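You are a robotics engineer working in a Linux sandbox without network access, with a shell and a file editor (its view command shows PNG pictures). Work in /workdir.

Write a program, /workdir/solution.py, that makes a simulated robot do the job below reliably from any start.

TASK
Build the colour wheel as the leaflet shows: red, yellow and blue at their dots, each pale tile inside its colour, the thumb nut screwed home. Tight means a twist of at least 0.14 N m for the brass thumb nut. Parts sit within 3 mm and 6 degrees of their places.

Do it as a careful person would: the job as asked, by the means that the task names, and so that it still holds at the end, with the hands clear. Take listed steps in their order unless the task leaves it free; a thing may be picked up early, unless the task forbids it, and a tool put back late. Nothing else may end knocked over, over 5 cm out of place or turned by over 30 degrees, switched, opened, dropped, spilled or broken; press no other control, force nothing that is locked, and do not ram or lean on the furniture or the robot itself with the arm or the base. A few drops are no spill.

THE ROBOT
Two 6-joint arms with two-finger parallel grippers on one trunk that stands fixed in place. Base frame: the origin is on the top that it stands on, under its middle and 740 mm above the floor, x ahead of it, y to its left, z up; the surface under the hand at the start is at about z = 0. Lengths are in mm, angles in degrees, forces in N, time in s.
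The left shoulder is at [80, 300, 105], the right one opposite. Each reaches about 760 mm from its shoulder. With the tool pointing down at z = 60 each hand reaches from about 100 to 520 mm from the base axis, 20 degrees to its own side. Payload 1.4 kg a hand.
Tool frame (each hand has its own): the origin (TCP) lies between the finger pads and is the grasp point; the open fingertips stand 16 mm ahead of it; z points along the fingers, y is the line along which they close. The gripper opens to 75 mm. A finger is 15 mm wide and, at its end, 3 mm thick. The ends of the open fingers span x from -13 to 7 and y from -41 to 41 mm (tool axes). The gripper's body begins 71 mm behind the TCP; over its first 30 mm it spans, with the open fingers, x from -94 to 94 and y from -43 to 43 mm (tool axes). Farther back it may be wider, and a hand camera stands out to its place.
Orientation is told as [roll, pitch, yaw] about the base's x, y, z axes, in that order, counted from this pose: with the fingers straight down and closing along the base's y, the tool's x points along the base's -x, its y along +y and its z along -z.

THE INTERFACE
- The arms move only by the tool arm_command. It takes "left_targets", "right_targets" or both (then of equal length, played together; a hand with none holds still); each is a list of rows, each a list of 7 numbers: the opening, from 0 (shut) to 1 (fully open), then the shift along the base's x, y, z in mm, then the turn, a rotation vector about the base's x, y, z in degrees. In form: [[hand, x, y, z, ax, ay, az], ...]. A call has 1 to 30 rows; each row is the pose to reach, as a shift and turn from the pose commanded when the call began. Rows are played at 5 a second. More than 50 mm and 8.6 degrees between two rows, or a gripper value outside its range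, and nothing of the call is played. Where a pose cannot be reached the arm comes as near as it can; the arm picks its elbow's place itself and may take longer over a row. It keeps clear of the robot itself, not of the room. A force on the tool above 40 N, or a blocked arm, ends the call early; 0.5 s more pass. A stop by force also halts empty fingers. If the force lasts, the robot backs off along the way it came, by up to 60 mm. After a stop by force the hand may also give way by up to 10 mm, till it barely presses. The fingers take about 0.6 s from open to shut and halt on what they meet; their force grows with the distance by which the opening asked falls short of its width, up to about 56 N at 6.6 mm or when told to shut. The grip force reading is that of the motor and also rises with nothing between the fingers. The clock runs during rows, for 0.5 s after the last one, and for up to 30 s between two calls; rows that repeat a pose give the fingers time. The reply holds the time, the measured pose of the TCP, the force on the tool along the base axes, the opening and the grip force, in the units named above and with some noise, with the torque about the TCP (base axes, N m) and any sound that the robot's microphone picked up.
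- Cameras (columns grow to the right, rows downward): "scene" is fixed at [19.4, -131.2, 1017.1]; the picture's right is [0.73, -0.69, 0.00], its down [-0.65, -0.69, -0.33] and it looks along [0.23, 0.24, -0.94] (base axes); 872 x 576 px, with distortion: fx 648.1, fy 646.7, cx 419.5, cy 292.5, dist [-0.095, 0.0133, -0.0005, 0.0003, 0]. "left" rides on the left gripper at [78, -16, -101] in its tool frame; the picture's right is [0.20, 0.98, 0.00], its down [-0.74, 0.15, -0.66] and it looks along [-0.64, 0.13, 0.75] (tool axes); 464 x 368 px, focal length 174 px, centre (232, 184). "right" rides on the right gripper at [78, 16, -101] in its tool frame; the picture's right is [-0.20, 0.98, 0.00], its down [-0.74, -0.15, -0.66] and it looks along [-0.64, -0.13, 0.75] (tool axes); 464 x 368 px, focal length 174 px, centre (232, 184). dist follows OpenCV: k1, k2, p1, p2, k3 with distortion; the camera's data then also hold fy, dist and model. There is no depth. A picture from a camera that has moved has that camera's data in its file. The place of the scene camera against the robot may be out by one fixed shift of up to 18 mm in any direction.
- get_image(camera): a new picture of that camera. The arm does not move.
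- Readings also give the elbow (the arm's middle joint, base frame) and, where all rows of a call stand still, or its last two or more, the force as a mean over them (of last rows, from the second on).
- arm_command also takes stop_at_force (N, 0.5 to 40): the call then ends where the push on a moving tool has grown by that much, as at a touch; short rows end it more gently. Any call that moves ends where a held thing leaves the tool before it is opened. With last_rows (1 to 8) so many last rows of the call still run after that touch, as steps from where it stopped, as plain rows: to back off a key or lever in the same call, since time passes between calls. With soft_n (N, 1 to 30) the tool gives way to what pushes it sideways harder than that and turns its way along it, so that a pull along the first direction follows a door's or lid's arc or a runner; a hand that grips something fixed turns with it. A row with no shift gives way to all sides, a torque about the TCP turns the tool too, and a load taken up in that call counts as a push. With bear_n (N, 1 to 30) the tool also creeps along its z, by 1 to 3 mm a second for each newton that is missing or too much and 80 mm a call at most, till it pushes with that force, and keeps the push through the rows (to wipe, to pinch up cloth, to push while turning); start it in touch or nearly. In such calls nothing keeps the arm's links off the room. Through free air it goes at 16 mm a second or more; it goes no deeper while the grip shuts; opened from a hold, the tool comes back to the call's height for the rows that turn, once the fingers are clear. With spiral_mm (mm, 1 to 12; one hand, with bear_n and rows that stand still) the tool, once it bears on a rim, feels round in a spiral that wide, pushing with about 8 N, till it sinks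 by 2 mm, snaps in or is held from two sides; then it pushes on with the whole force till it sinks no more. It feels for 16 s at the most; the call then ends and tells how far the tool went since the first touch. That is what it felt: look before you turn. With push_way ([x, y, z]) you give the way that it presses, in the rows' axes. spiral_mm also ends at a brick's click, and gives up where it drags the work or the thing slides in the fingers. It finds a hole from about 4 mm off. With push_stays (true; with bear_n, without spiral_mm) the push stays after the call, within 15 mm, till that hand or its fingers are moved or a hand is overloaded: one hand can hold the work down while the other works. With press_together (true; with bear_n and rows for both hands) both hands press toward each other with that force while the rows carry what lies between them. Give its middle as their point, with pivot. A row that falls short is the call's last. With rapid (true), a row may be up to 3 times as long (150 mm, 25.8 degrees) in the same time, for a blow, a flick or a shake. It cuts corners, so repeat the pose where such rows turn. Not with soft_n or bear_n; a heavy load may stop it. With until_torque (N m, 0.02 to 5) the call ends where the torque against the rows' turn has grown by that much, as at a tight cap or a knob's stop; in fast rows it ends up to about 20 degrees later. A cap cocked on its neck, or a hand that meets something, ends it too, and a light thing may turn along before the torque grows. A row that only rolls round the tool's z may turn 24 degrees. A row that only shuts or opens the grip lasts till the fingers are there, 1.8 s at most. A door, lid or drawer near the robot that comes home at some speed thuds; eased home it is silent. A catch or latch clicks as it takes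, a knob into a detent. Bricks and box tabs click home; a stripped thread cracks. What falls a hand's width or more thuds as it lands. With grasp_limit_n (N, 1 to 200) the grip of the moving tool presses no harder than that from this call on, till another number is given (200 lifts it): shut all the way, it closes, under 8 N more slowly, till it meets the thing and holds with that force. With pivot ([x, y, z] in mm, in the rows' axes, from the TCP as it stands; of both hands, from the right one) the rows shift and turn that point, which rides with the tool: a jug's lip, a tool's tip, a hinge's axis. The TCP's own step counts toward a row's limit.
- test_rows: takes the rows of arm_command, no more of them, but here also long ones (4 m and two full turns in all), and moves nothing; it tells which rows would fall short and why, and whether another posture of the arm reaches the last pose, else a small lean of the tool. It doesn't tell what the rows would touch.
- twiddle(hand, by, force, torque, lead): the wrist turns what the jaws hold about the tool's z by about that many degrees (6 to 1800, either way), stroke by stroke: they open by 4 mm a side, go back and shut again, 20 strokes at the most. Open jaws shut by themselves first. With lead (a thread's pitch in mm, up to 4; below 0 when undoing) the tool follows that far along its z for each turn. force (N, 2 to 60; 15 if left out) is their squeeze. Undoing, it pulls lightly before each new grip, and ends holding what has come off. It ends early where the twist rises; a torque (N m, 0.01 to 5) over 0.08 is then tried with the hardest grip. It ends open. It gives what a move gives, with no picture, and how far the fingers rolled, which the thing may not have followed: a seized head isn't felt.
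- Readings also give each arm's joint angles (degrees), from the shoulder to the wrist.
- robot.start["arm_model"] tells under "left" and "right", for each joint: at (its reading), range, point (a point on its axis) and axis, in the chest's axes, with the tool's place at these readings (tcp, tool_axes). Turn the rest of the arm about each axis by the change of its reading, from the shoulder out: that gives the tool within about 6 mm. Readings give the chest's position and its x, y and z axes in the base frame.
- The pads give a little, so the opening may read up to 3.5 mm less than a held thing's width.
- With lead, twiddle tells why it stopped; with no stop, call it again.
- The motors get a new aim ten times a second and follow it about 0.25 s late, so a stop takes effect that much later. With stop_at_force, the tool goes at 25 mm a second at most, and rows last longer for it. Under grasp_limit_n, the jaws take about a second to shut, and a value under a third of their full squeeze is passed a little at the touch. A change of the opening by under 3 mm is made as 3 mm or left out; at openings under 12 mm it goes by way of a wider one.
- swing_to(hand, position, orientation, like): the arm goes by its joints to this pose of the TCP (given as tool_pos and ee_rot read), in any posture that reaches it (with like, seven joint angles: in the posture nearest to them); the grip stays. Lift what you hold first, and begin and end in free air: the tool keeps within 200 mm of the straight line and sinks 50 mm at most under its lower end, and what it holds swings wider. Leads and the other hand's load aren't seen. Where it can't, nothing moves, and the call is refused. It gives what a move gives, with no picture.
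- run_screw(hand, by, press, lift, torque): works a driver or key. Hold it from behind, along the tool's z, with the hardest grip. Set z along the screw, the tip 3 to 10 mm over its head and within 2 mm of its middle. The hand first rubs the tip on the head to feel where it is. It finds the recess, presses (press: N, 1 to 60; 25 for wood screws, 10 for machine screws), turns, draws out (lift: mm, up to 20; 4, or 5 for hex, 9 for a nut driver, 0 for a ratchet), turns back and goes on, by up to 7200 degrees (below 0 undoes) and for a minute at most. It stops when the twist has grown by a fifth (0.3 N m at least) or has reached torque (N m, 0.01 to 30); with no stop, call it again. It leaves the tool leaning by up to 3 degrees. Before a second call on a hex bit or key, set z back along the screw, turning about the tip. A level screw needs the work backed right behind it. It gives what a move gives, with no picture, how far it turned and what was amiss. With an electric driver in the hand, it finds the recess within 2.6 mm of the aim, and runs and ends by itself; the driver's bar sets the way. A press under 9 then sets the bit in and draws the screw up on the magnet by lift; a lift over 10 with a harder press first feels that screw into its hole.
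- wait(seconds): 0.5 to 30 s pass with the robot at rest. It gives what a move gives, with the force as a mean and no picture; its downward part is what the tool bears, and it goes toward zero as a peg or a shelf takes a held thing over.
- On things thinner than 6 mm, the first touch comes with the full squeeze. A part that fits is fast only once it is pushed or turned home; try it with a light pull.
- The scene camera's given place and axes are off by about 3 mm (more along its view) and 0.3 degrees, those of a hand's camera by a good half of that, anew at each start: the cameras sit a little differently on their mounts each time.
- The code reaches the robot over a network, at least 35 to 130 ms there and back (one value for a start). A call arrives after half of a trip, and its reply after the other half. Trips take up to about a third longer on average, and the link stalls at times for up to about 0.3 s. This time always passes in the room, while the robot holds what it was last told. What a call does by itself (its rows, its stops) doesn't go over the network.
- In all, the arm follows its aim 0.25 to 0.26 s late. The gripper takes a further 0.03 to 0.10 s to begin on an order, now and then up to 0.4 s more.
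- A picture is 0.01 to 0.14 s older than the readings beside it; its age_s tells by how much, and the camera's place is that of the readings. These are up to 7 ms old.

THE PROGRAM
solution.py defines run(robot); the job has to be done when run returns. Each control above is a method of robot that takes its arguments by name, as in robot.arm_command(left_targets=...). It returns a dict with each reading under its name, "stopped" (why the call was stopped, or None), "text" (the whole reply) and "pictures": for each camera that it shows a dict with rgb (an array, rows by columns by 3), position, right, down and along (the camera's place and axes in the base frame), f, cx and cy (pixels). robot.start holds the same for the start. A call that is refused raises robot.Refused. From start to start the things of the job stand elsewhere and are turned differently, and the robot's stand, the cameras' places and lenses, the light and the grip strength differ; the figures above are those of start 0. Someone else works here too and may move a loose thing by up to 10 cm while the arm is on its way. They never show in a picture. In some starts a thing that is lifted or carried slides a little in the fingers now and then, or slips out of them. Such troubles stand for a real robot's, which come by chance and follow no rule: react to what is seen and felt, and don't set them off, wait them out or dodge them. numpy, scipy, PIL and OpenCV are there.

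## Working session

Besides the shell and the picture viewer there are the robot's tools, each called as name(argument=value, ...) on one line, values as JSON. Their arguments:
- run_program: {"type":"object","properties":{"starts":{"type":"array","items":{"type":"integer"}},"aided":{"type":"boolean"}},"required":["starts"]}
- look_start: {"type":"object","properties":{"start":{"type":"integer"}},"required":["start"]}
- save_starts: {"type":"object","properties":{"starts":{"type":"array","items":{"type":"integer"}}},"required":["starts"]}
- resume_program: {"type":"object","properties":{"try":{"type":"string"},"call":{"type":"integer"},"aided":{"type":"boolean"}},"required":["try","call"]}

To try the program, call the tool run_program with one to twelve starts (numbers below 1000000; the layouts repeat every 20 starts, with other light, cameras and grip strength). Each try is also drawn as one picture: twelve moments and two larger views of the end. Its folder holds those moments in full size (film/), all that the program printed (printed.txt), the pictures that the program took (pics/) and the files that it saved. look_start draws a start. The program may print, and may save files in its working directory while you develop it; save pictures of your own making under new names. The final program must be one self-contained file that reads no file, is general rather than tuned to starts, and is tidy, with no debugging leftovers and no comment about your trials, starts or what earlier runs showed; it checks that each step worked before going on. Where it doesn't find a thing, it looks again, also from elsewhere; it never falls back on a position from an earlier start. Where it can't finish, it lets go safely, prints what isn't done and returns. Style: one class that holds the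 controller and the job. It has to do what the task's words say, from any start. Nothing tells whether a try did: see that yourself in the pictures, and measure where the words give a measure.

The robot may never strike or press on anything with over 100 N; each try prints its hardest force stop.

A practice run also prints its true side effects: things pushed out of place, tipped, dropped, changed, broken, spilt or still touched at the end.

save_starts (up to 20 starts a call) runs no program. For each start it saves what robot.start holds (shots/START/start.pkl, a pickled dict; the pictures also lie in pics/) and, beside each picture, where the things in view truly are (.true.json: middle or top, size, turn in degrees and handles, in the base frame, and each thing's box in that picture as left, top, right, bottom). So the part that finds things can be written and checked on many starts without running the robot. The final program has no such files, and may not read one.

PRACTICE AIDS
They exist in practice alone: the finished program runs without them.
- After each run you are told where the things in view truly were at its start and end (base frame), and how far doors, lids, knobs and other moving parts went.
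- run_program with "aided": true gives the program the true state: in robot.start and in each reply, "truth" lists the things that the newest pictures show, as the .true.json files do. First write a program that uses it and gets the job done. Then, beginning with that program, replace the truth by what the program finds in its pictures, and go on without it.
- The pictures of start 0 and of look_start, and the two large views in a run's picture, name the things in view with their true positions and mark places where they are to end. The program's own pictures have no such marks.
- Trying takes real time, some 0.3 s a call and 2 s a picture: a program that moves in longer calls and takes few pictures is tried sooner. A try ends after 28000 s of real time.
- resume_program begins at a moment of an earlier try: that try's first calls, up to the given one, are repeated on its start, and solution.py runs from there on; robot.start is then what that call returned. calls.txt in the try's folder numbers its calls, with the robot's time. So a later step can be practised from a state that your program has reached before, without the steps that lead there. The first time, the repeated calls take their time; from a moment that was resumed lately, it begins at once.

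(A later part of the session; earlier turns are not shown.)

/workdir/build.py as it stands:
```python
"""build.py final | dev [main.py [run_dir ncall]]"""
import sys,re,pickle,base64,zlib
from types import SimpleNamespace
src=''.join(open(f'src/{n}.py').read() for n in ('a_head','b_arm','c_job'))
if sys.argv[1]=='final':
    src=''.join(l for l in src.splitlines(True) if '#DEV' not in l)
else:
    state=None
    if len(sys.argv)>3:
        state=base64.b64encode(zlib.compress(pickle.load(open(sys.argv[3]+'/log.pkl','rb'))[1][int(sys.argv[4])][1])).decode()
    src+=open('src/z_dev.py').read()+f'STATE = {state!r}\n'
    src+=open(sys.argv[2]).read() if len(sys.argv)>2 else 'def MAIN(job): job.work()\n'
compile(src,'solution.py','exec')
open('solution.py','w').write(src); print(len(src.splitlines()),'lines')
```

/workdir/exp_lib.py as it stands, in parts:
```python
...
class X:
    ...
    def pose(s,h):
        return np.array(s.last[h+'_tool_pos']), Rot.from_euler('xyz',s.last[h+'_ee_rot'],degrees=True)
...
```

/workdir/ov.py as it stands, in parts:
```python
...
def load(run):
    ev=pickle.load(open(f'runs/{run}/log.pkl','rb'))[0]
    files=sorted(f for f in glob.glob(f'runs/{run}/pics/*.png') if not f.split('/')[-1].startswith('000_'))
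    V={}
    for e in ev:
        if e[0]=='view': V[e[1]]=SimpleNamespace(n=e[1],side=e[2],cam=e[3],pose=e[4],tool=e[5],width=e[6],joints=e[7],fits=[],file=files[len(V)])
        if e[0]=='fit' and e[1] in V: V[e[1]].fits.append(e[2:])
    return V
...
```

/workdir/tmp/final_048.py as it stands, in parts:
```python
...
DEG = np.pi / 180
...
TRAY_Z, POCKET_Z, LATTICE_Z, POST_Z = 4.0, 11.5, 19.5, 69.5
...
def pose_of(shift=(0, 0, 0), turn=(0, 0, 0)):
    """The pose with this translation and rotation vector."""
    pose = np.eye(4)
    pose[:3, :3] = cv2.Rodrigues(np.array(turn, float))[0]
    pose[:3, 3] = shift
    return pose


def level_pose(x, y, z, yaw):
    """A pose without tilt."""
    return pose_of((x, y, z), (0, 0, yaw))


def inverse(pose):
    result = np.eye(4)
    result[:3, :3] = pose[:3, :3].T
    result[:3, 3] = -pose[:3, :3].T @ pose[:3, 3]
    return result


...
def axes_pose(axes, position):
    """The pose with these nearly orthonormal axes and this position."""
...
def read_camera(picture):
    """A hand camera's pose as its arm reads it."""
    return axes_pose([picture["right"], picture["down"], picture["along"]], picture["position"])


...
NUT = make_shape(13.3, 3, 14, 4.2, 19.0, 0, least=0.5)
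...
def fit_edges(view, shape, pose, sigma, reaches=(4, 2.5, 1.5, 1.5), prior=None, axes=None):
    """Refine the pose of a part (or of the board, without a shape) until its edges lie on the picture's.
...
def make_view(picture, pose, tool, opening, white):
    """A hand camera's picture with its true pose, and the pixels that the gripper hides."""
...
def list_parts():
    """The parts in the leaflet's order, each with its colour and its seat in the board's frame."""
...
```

View /workdir/tmp/b.png

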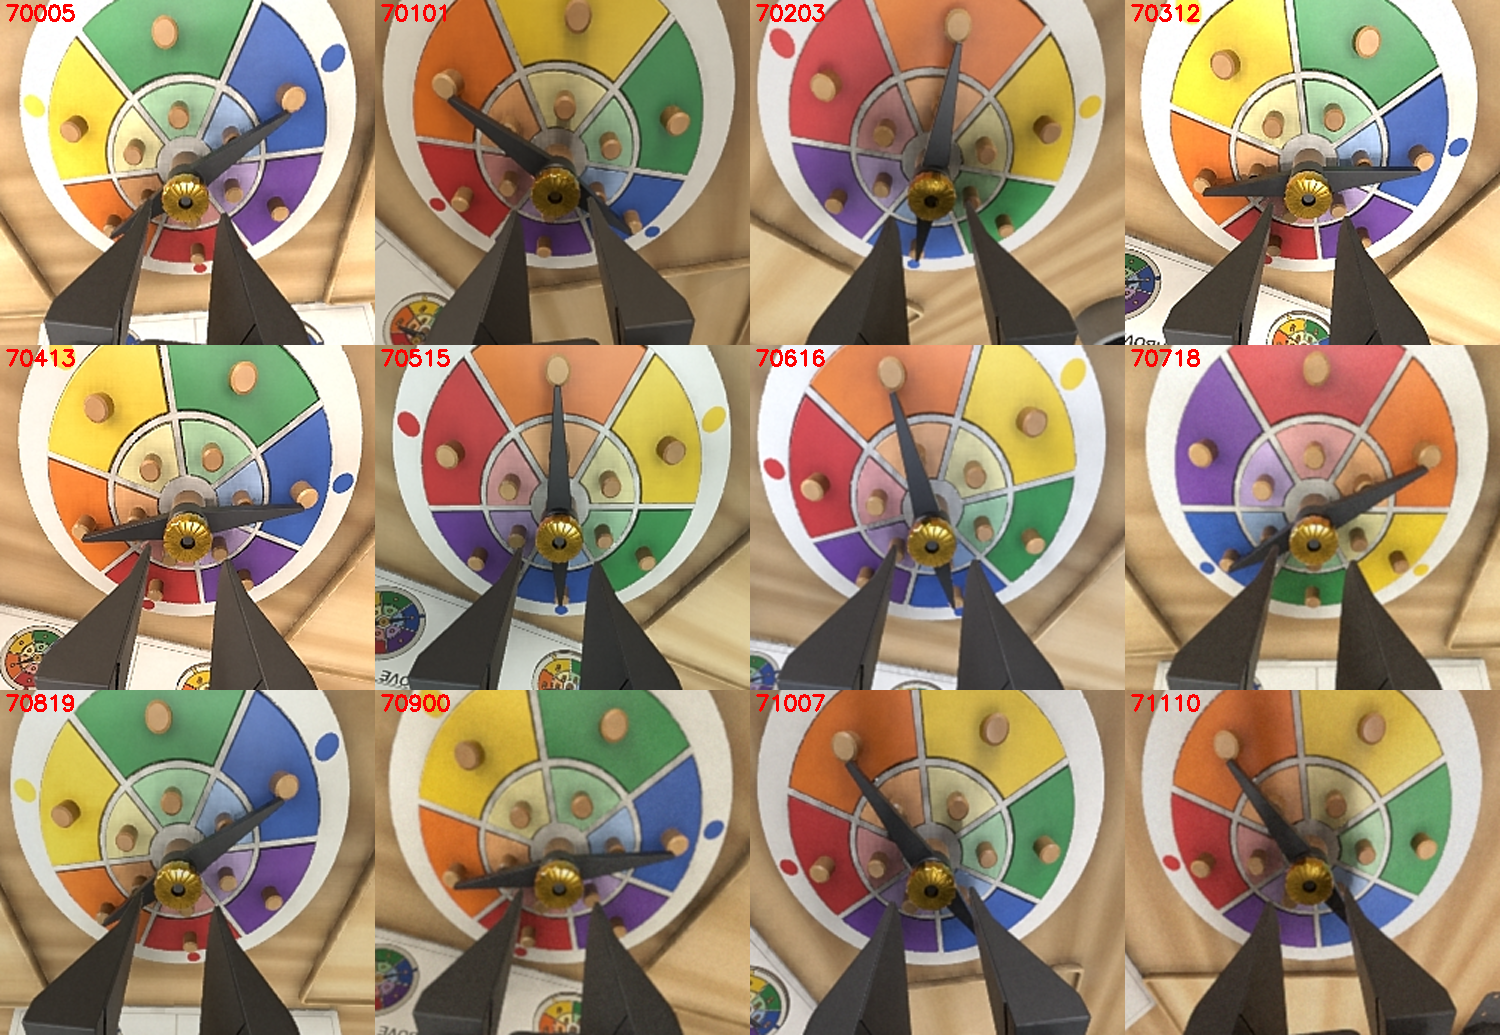

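View /workdir/tmp/c.png

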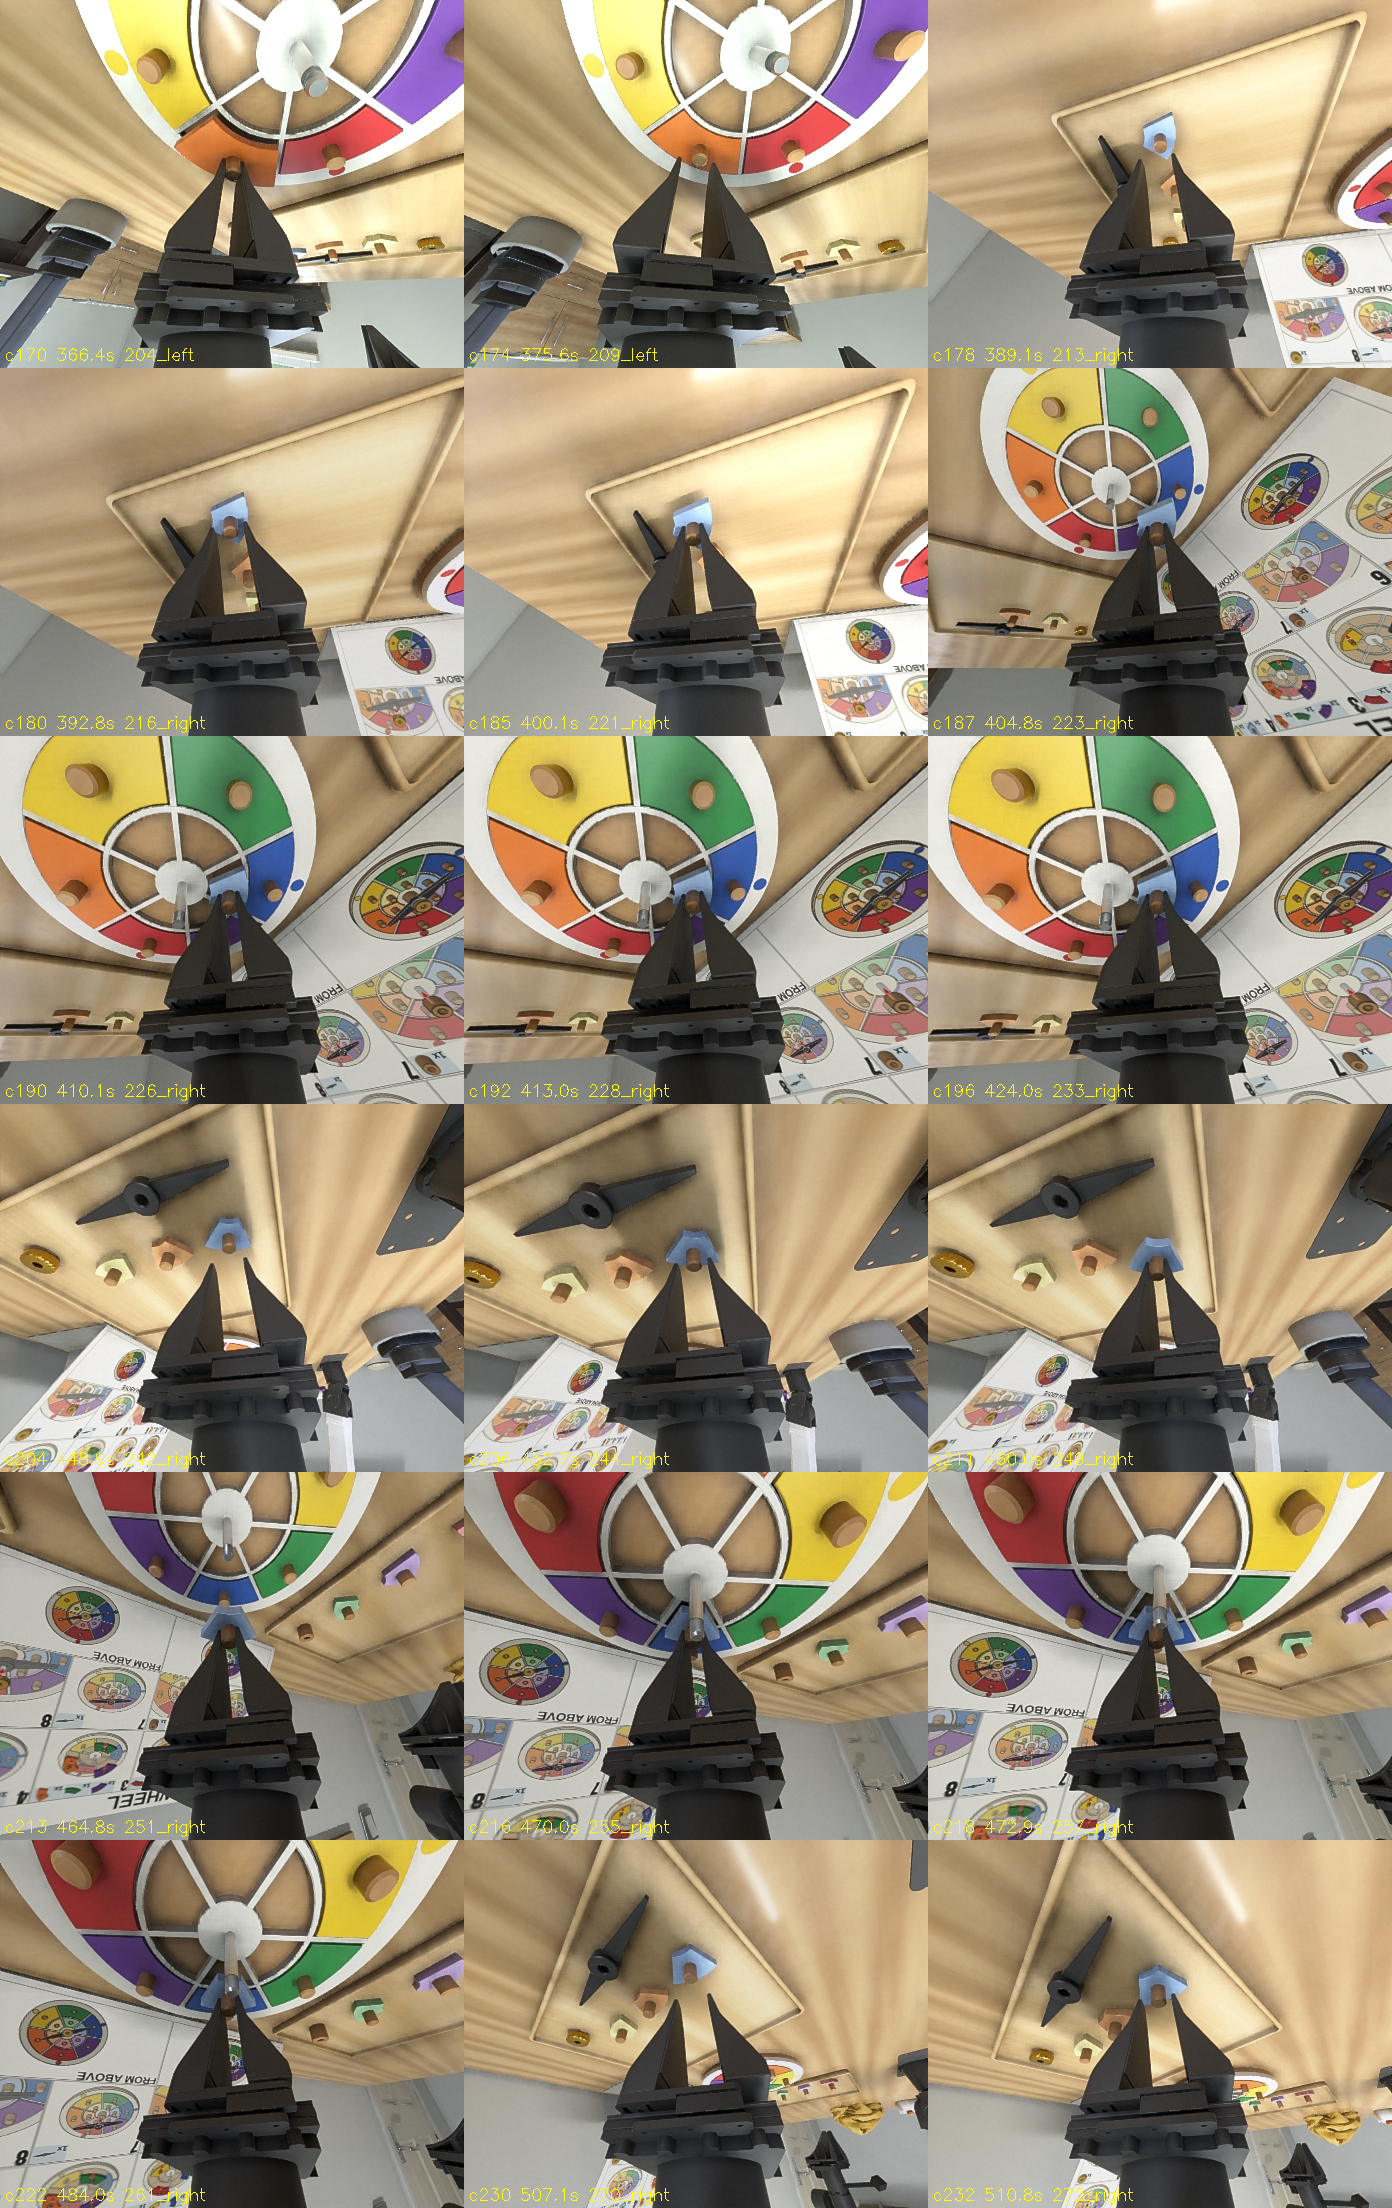

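```bash
cd /workdir && cat > tmp/nuth.py <<'E'
import glob,json,sys
exec(open('tmp/final_048.py').read())
parts=list_parts()
for run in sorted(glob.glob(sys.argv[1])):
    f=sorted(glob.glob(f'{run}/pics/*_[lr]*.png'),key=lambda f:int(f.split('/')[-1].split('_')[0]))[-1]
    pic=json.load(open(f[:-3]+'json')); pic=pic.get('camera',pic) if 'position' not in pic else pic
    pic['rgb']=cv2.imread(f)[...,::-1].copy(); cam=read_camera(pic); s=1 if 'left' in f else -1
    r=np.array([.2*s,.98,0]); d=np.array([-.74,.15*s,-.66]); a=np.array([-.64,.13*s,.75])
    tool=cam@inverse(axes_pose([r,d,a],(78,-16*s,-101)))
    view=make_view(pic,cam,tool,40,np.ones(3))
    fits=[fit_edges(view,None,level_pose(*(tool[:2,3]+(dx,dy)),LATTICE_Z,y*DEG),(30,30,16,4,4,30),(9,6,4,2.5,1.5,1.5)) for y in range(0,120,10) for dx in(-8,8) for dy in(-8,8)]
    b=max(fits,key=lambda f:f.share*f.count)
    seat=b.pose@parts[-1].seat
    n=max((fit_edges(view,NUT,seat@pose_of((0,0,z)),(.3,.3,3,.3,.3,1),(2.5,1.5,1.5)) for z in (-2,0,2,4,6,8)),key=share_of)
    print(run,'board',round(b.share,2),'nut',round(n.share,2),np.round((inverse(seat)@n.pose)[:3,3],1))
E
python3 tmp/nuth.py 'runs/048*'; python3 build.py dev
```

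```text
runs/048_start70005 board 0.91 nut 0.84 [-0.1  0.1  0.7]
runs/048_start70101 board 0.84 nut 0.87 [-0.4 -0.1  0.4]
runs/048_start70203 board 0.87 nut 0.8 [0.1 0.  0.6]
runs/048_start70312 board 0.86 nut 0.83 [ 0.2 -0.2  0.9]
runs/048_start70413 board 0.83 nut 0.87 [-0.  -0.   0.7]
runs/048_start70515 board 0.88 nut 0.84 [-0.1 -0.1  1.2]
runs/048_start70616 board 0.88 nut 0.83 [-0.1  0.2  0.7]
runs/048_start70718 board 0.88 nut 0.81 [0.1 0.2 0.6]
runs/048_start70819 board 0.88 nut 0.85 [-0.1  0.1  0.5]
runs/048_start70900 board 0.82 nut 0.69 [0.  0.2 0.8]
runs/048_start71007 board 0.82 nut 0.76 [-0.1 -0.   1.6]
runs/048_start71110 board 0.86 nut 0.64 [0.1 0.2 0.5]
1650 lines
```

run_program(starts=[70515], aided=true)

```text
start 70515: the program ran to its end; ended at 1194 s after 535 calls; force stops 0; side effects: none; picture: runs/049_start70515/film.png
truly, at the start (base frame, mm): colour wheel board middle [374.0, 45.0, 34.0], turned 179.0 degrees; large red tile middle [349.0, -184.0, 18.0], turned -79.0 degrees; large orange tile middle [425.0, 371.0, 18.0], turned -101.0 degrees; large yellow tile middle [245.0, 370.0, 18.0], turned 81.0 degrees; large green tile middle [251.0, -189.0, 18.0], turned -93.0 degrees; large blue tile middle [331.0, 367.0, 18.0], turned -75.0 degrees; large purple tile middle [449.0, -179.0, 18.0], turned 99.0 degrees; small pale red tile middle [239.0, 250.0, 18.0], turned -59.0 degrees; small pale orange tile middle [325.0, -280.0, 18.0], turned 8.0 degrees; small pale yellow tile middle [394.0, -274.0, 18.0], turned -167.0 degrees; small pale green tile middle [372.0, 254.0, 18.0], turned -109.0 degrees; small pale blue tile middle [254.0, -284.0, 18.0], turned -17.0 degrees; small pale purple tile middle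 [307.0, 249.0, 18.0], turned 71.0 degrees; wooden spacer middle [441.0, 251.0, 16.0], turned -89.0 degrees; black pointer middle [313.0, -338.0, 11.0], turned -87.0 degrees; brass thumb nut middle [459.0, -309.0, 11.0], turned 93.0 degrees
truly, at the end (base frame, mm): colour wheel board middle [378.0, 48.0, 34.0], turned 180.0 degrees; large red tile middle [378.0, -27.0, 25.0], turned 180.0 degrees; large orange tile middle [313.0, 11.0, 25.0], turned 120.0 degrees; large yellow tile middle [313.0, 85.0, 25.0], turned 60.0 degrees; large green tile middle [378.0, 122.0, 25.0], turned 0.0 degrees; large blue tile middle [443.0, 85.0, 25.0], turned -60.0 degrees; large purple tile middle [442.0, 10.0, 25.0], turned -120.0 degrees; small pale red tile middle [378.0, 11.0, 25.0], turned -180.0 degrees; small pale orange tile middle [346.0, 29.0, 25.0], turned 120.0 degrees; small pale yellow tile middle [346.0, 66.0, 25.0], turned 60.0 degrees; small pale green tile middle [378.0, 84.0, 25.0], turned 0.0 degrees; small pale blue tile middle [410.0, 66.0, 25.0], turned -61.0 degrees; small pale purple tile middle [410.0, 29.0, 25.0], turned -120.0 degrees; wooden spacer middle [378.0, 48.0, 31.0], turned 60.0 degrees; black pointer middle [378.0, 47.0, 50.0], turned -60.0 degrees; brass thumb nut middle [378.0, 48.0, 65.0], turned -56.0 degrees
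The large yellow tile needs another try.
The pale blue tile needs another try.
The colour wheel is built and its nut is tight.
time 1193.5 placed 15
```

```bash
cd /workdir && cp tmp/final_048.py solution.py && R=$(ls -d runs/049*70515) && grep -E "calib|PLAN|TIPPED|SLIPPED|LOWERED|PUT BACK|NO APPR|BLOCKED|MOVED|NOT SEATED|shut|LOST" $R/notes.txt | cut -c1-190
```

```text
   3.2 c2 p1 calib left [-0.00 0.03 0.03 1.16 0.60 0.01] [-0.00 -0.01 0.01] [4.91 -1.79 -1.09] worst 0.01 board [376.24 40.81 19.50] -93.01
   7.6 c4 p2 calib left [-0.00 0.06 0.03 1.14 0.50 0.69] [0.80 -0.36 -0.30] [4.82 -0.98 -0.93] worst 0.27 board [376.48 42.83 19.53] -92.32
  11.9 c6 p3 calib left [0.00 0.27 -0.04 1.02 0.54 1.03] [0.30 -0.63 -0.67] [4.05 -0.81 0.01] worst 0.68 board [376.76 41.32 19.59] -92.09
  16.1 c8 p4 calib left [0.00 0.26 -0.02 1.04 0.57 1.20] [0.10 -1.15 -1.11] [4.23 -0.75 -0.13] worst 1.10 board [375.74 41.10 20.05] -91.89
  20.4 c10 p5 calib left [-0.00 0.01 0.29 1.01 0.55 1.79] [-0.05 -0.07 -2.68] [5.34 -0.27 -2.35] worst 2.35 board [378.30 43.50 19.66] -90.68
  29.1 c14 p6 calib left [-0.00 0.05 0.56 0.70 0.56 1.96] [0.05 -1.12 -1.65] [5.13 -0.16 0.61] worst 2.63 board [375.95 41.90 19.16] -90.89
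  60.3 c26 p11 calib right [-0.00 0.05 0.04 1.87 -0.16 0.00] [-0.00 0.07 -0.09] [7.90 -0.40 2.64] worst 0.01 board [370.28 44.13 19.49] -88.54
  65.6 c28 p12 calib right [-0.00 0.33 0.03 1.82 0.07 1.02] [2.53 -1.05 -1.08] [7.60 -0.52 3.55] worst 1.28 board [370.88 46.86 20.13] -89.36
  69.7 c30 p13 calib right [-0.00 0.75 0.01 1.47 0.07 1.93] [2.13 -1.69 -1.63] [5.96 -1.21 6.13] worst 1.62 board [372.29 45.44 19.73] -90.60
  73.9 c32 p14 calib right [-0.00 0.71 0.13 1.50 -0.07 2.51] [1.33 -1.80 -1.93] [6.51 -2.06 5.99] worst 2.35 board [374.17 44.01 20.15] -91.34
  78.1 c34 p15 calib right [-0.00 0.42 0.51 1.46 -0.03 1.49] [1.56 0.35 -4.69] [7.95 -1.17 2.08] worst 3.04 board [373.22 46.04 20.24] -90.15
  86.9 c38 p16 calib right [0.00 0.39 0.43 1.58 -0.03 1.50] [1.40 1.54 -5.95] [8.13 -1.16 -0.08] worst 2.98 board [371.52 45.43 19.28] -90.06
 108.3 c47 p20 PLAN large blue tile left cost 0.15 yaw 30.00 lean 0.00 relay False [444.09 79.84]
 125.6 c55 p22 shut 11.50 touched True z 2.18 seen 1.65 off [-0.33 -0.49 -0.20]
 143.6 c63 p25 TIPPED large blue tile [0.12 1.53 -0.92 0.32 -0.34 -0.06]
 146.3 c66 p26 PLAN large yellow tile left cost 0.16 yaw -105.00 lean 0.00 relay False [307.99 84.18]
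 161.1 c73 p28 shut 11.50 touched True z 2.97 seen -0.66 off [1.15 0.32 0.01]
 178.9 c81 p31 TIPPED large yellow tile [-1.50 1.03 4.61 0.32 0.51 0.21]
 190.2 c85 p32 TIPPED large yellow tile [-1.40 0.21 4.18 0.35 0.47 0.15]
 191.8 c86 p32 PUT BACK large yellow tile
 201.9 c90 p32 PLAN large yellow tile left cost 0.21 yaw 120.00 lean 0.00 relay False [307.20 83.21]
 217.2 c97 p34 shut 11.50 touched True z 3.91 seen 2.44 off [1.28 1.56 -0.06]
 235.3 c105 p37 TIPPED large yellow tile [-1.01 2.03 0.09 0.39 -0.08 -0.11]
 238.0 c108 p38 PLAN large red tile right cost 0.25 yaw 30.00 lean 0.00 relay False [371.44 -32.56]
 260.7 c117 p40 shut 11.50 touched True z 1.95 seen 2.12 off [-1.93 -0.76 -0.17]
 280.0 c125 p43 TIPPED large red tile [-0.73 0.46 -1.05 0.28 -0.14 0.31]
 282.8 c128 p44 PLAN large purple tile right cost 1.70 yaw 105.00 lean 10.00 relay False [438.83 6.08]
 297.5 c135 p46 shut 11.30 touched True z 0.78 seen -0.33 off [1.04 -0.17 -0.19]
 322.9 c147 p51 TIPPED large purple tile [1.16 -0.34 -1.40 -0.29 -0.24 -0.03]
 325.6 c150 p52 PLAN large green tile right cost 3.74 yaw -15.00 lean 0.00 relay True [200.00 0.00]
 343.2 c157 p54 shut 11.30 touched True z 2.42 seen 1.86 off [-1.36 -1.18 0.11]
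 354.3 c163 p55 PLAN large green tile left cost 0.15 yaw -30.00 lean 0.00 relay False [377.26 119.89]
 376.3 c172 p57 shut 11.50 touched True z 3.08 seen 2.52 off [-0.40 2.09 0.13]
 398.9 c182 p61 TIPPED large green tile [-0.34 0.05 -0.73 0.07 -0.22 -0.05]
 401.6 c185 p62 PLAN large orange tile left cost 0.17 yaw 15.00 lean 0.00 relay False [305.97 5.35]
 416.7 c192 p64 shut 11.50 touched True z 2.17 seen 1.54 off [-1.70 -0.54 -0.08]
 438.4 c201 p67 TIPPED large orange tile [1.30 -0.66 0.34 -0.16 -0.38 -0.15]
 440.9 c204 p68 PLAN pale blue tile right cost 1.77 yaw 15.00 lean 10.00 relay False [407.12 64.87]
 466.8 c213 p70 shut 11.30 touched True z 2.49 seen 0.48 off [-0.19 1.00 0.07]
 488.1 c223 p74 TIPPED pale blue tile [-1.93 -0.39 6.88 -0.18 0.10 -0.12]
 499.0 c227 p75 TIPPED pale blue tile [-3.11 -1.02 6.81 -0.26 0.27 -0.11]
 500.4 c228 p75 PUT BACK pale blue tile
 511.6 c232 p75 PLAN pale blue tile right cost 0.98 yaw -75.00 lean 0.00 relay False [405.72 64.40]
 527.1 c239 p77 shut 11.50 touched True z 2.29 seen 0.29 off [-0.03 1.72 -0.08]
 545.1 c247 p80 TIPPED pale blue tile [9.71 0.92 6.22 -0.11 -2.54 0.24]
 562.5 c255 p83 TIPPED pale blue tile [1.10 -0.49 -0.06 0.44 -1.85 -0.01]
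 565.8 c258 p84 PLAN pale yellow tile right cost 0.35 yaw 0.00 lean 0.00 relay False [342.72 68.82]
 580.5 c265 p86 shut 11.50 touched True z -0.09 seen -2.11 off [1.66 -0.51 -0.04]
 612.5 c278 p91 TIPPED pale yellow tile [0.98 -1.30 0.42 -0.27 -0.44 -0.07]
 615.2 c281 p92 PLAN pale red tile left cost 0.19 yaw 0.00 lean 0.00 relay False [375.65 2.61]
 637.8 c290 p94 shut 11.50 touched True z 2.85 seen -1.50 off [0.54 -0.46 0.38]
 659.0 c299 p97 TIPPED pale red tile [0.04 -1.06 0.38 -0.24 -0.20 -0.25]
 661.6 c302 p98 PLAN pale purple tile left cost 0.14 yaw -105.00 lean 0.00 relay False [412.60 25.62]
 680.0 c310 p100 shut 11.50 touched True z 2.10 seen -1.90 off [0.47 -1.07 0.18]
 701.0 c319 p103 TIPPED pale purple tile [-2.01 -1.59 0.21 -0.29 0.61 -0.02]
 703.8 c322 p104 PLAN pale green tile left cost 0.19 yaw -30.00 lean 0.00 relay False [379.96 83.37]
 719.0 c329 p106 shut 11.50 touched True z 2.41 seen 0.62 off [-0.83 0.42 -0.22]
 738.7 c337 p109 TIPPED pale green tile [0.82 -0.27 -1.20 -0.16 -0.43 -0.05]
 741.6 c340 p110 PLAN pale orange tile right cost 1.92 yaw -45.00 lean 0.00 relay False [343.45 30.04]
 762.2 c348 p112 shut 11.50 touched True z 1.84 seen 0.59 off [-0.58 0.90 0.07]
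 782.3 c356 p115 TIPPED pale orange tile [-0.88 -1.56 -0.67 -0.50 0.10 0.06]
 785.0 c359 p116 PLAN spacer left cost 0.29 yaw -90.00 lean 0.00 relay False [378.40 46.63]
 813.5 c369 p118 shut 22.90 touched True z 2.91 seen 1.74 off [2.96 -1.12 4.29]
 837.1 c379 p121 SLIPPED spacer 50.00 [0.07 -0.11 42.56 -0.00 -0.03 0.04]
 841.3 c380 p121 LOWERED spacer [0.73 -0.93 -1.06 -0.31 -0.32 0.03]
 844.0 c383 p122 PLAN pointer right cost 2.18 yaw 0.00 lean 10.00 relay False [376.84 48.70]
 864.5 c392 p124 shut 24.80 touched True z 1.55 seen 0.16 off [0.85 -0.49 0.88]
 883.3 c400 p127 SLIPPED pointer 26.00 [0.83 -0.57 15.00 0.01 -0.02 0.00]
 887.4 c401 p127 LOWERED pointer [-0.27 -0.28 -2.00 -0.10 0.08 -0.02]
 890.2 c404 p128 PLAN thumb nut right cost 1.97 yaw 90.00 lean 0.00 relay False [376.37 48.27]
 907.9 c412 p130 shut 26.70 touched True z 1.43 seen 1.55 off [0.96 0.21 1.76]
 930.1 c421 p133 SLIPPED thumb nut 12.00 [-0.57 -0.82 7.27 -0.34 0.26 -0.07]
```

```bash
cd /workdir && cmp solution.py tmp/final_048.py && cmp solution.py runs/048_start70005/solution.py && echo "final in place"
```

```text
final in place
```

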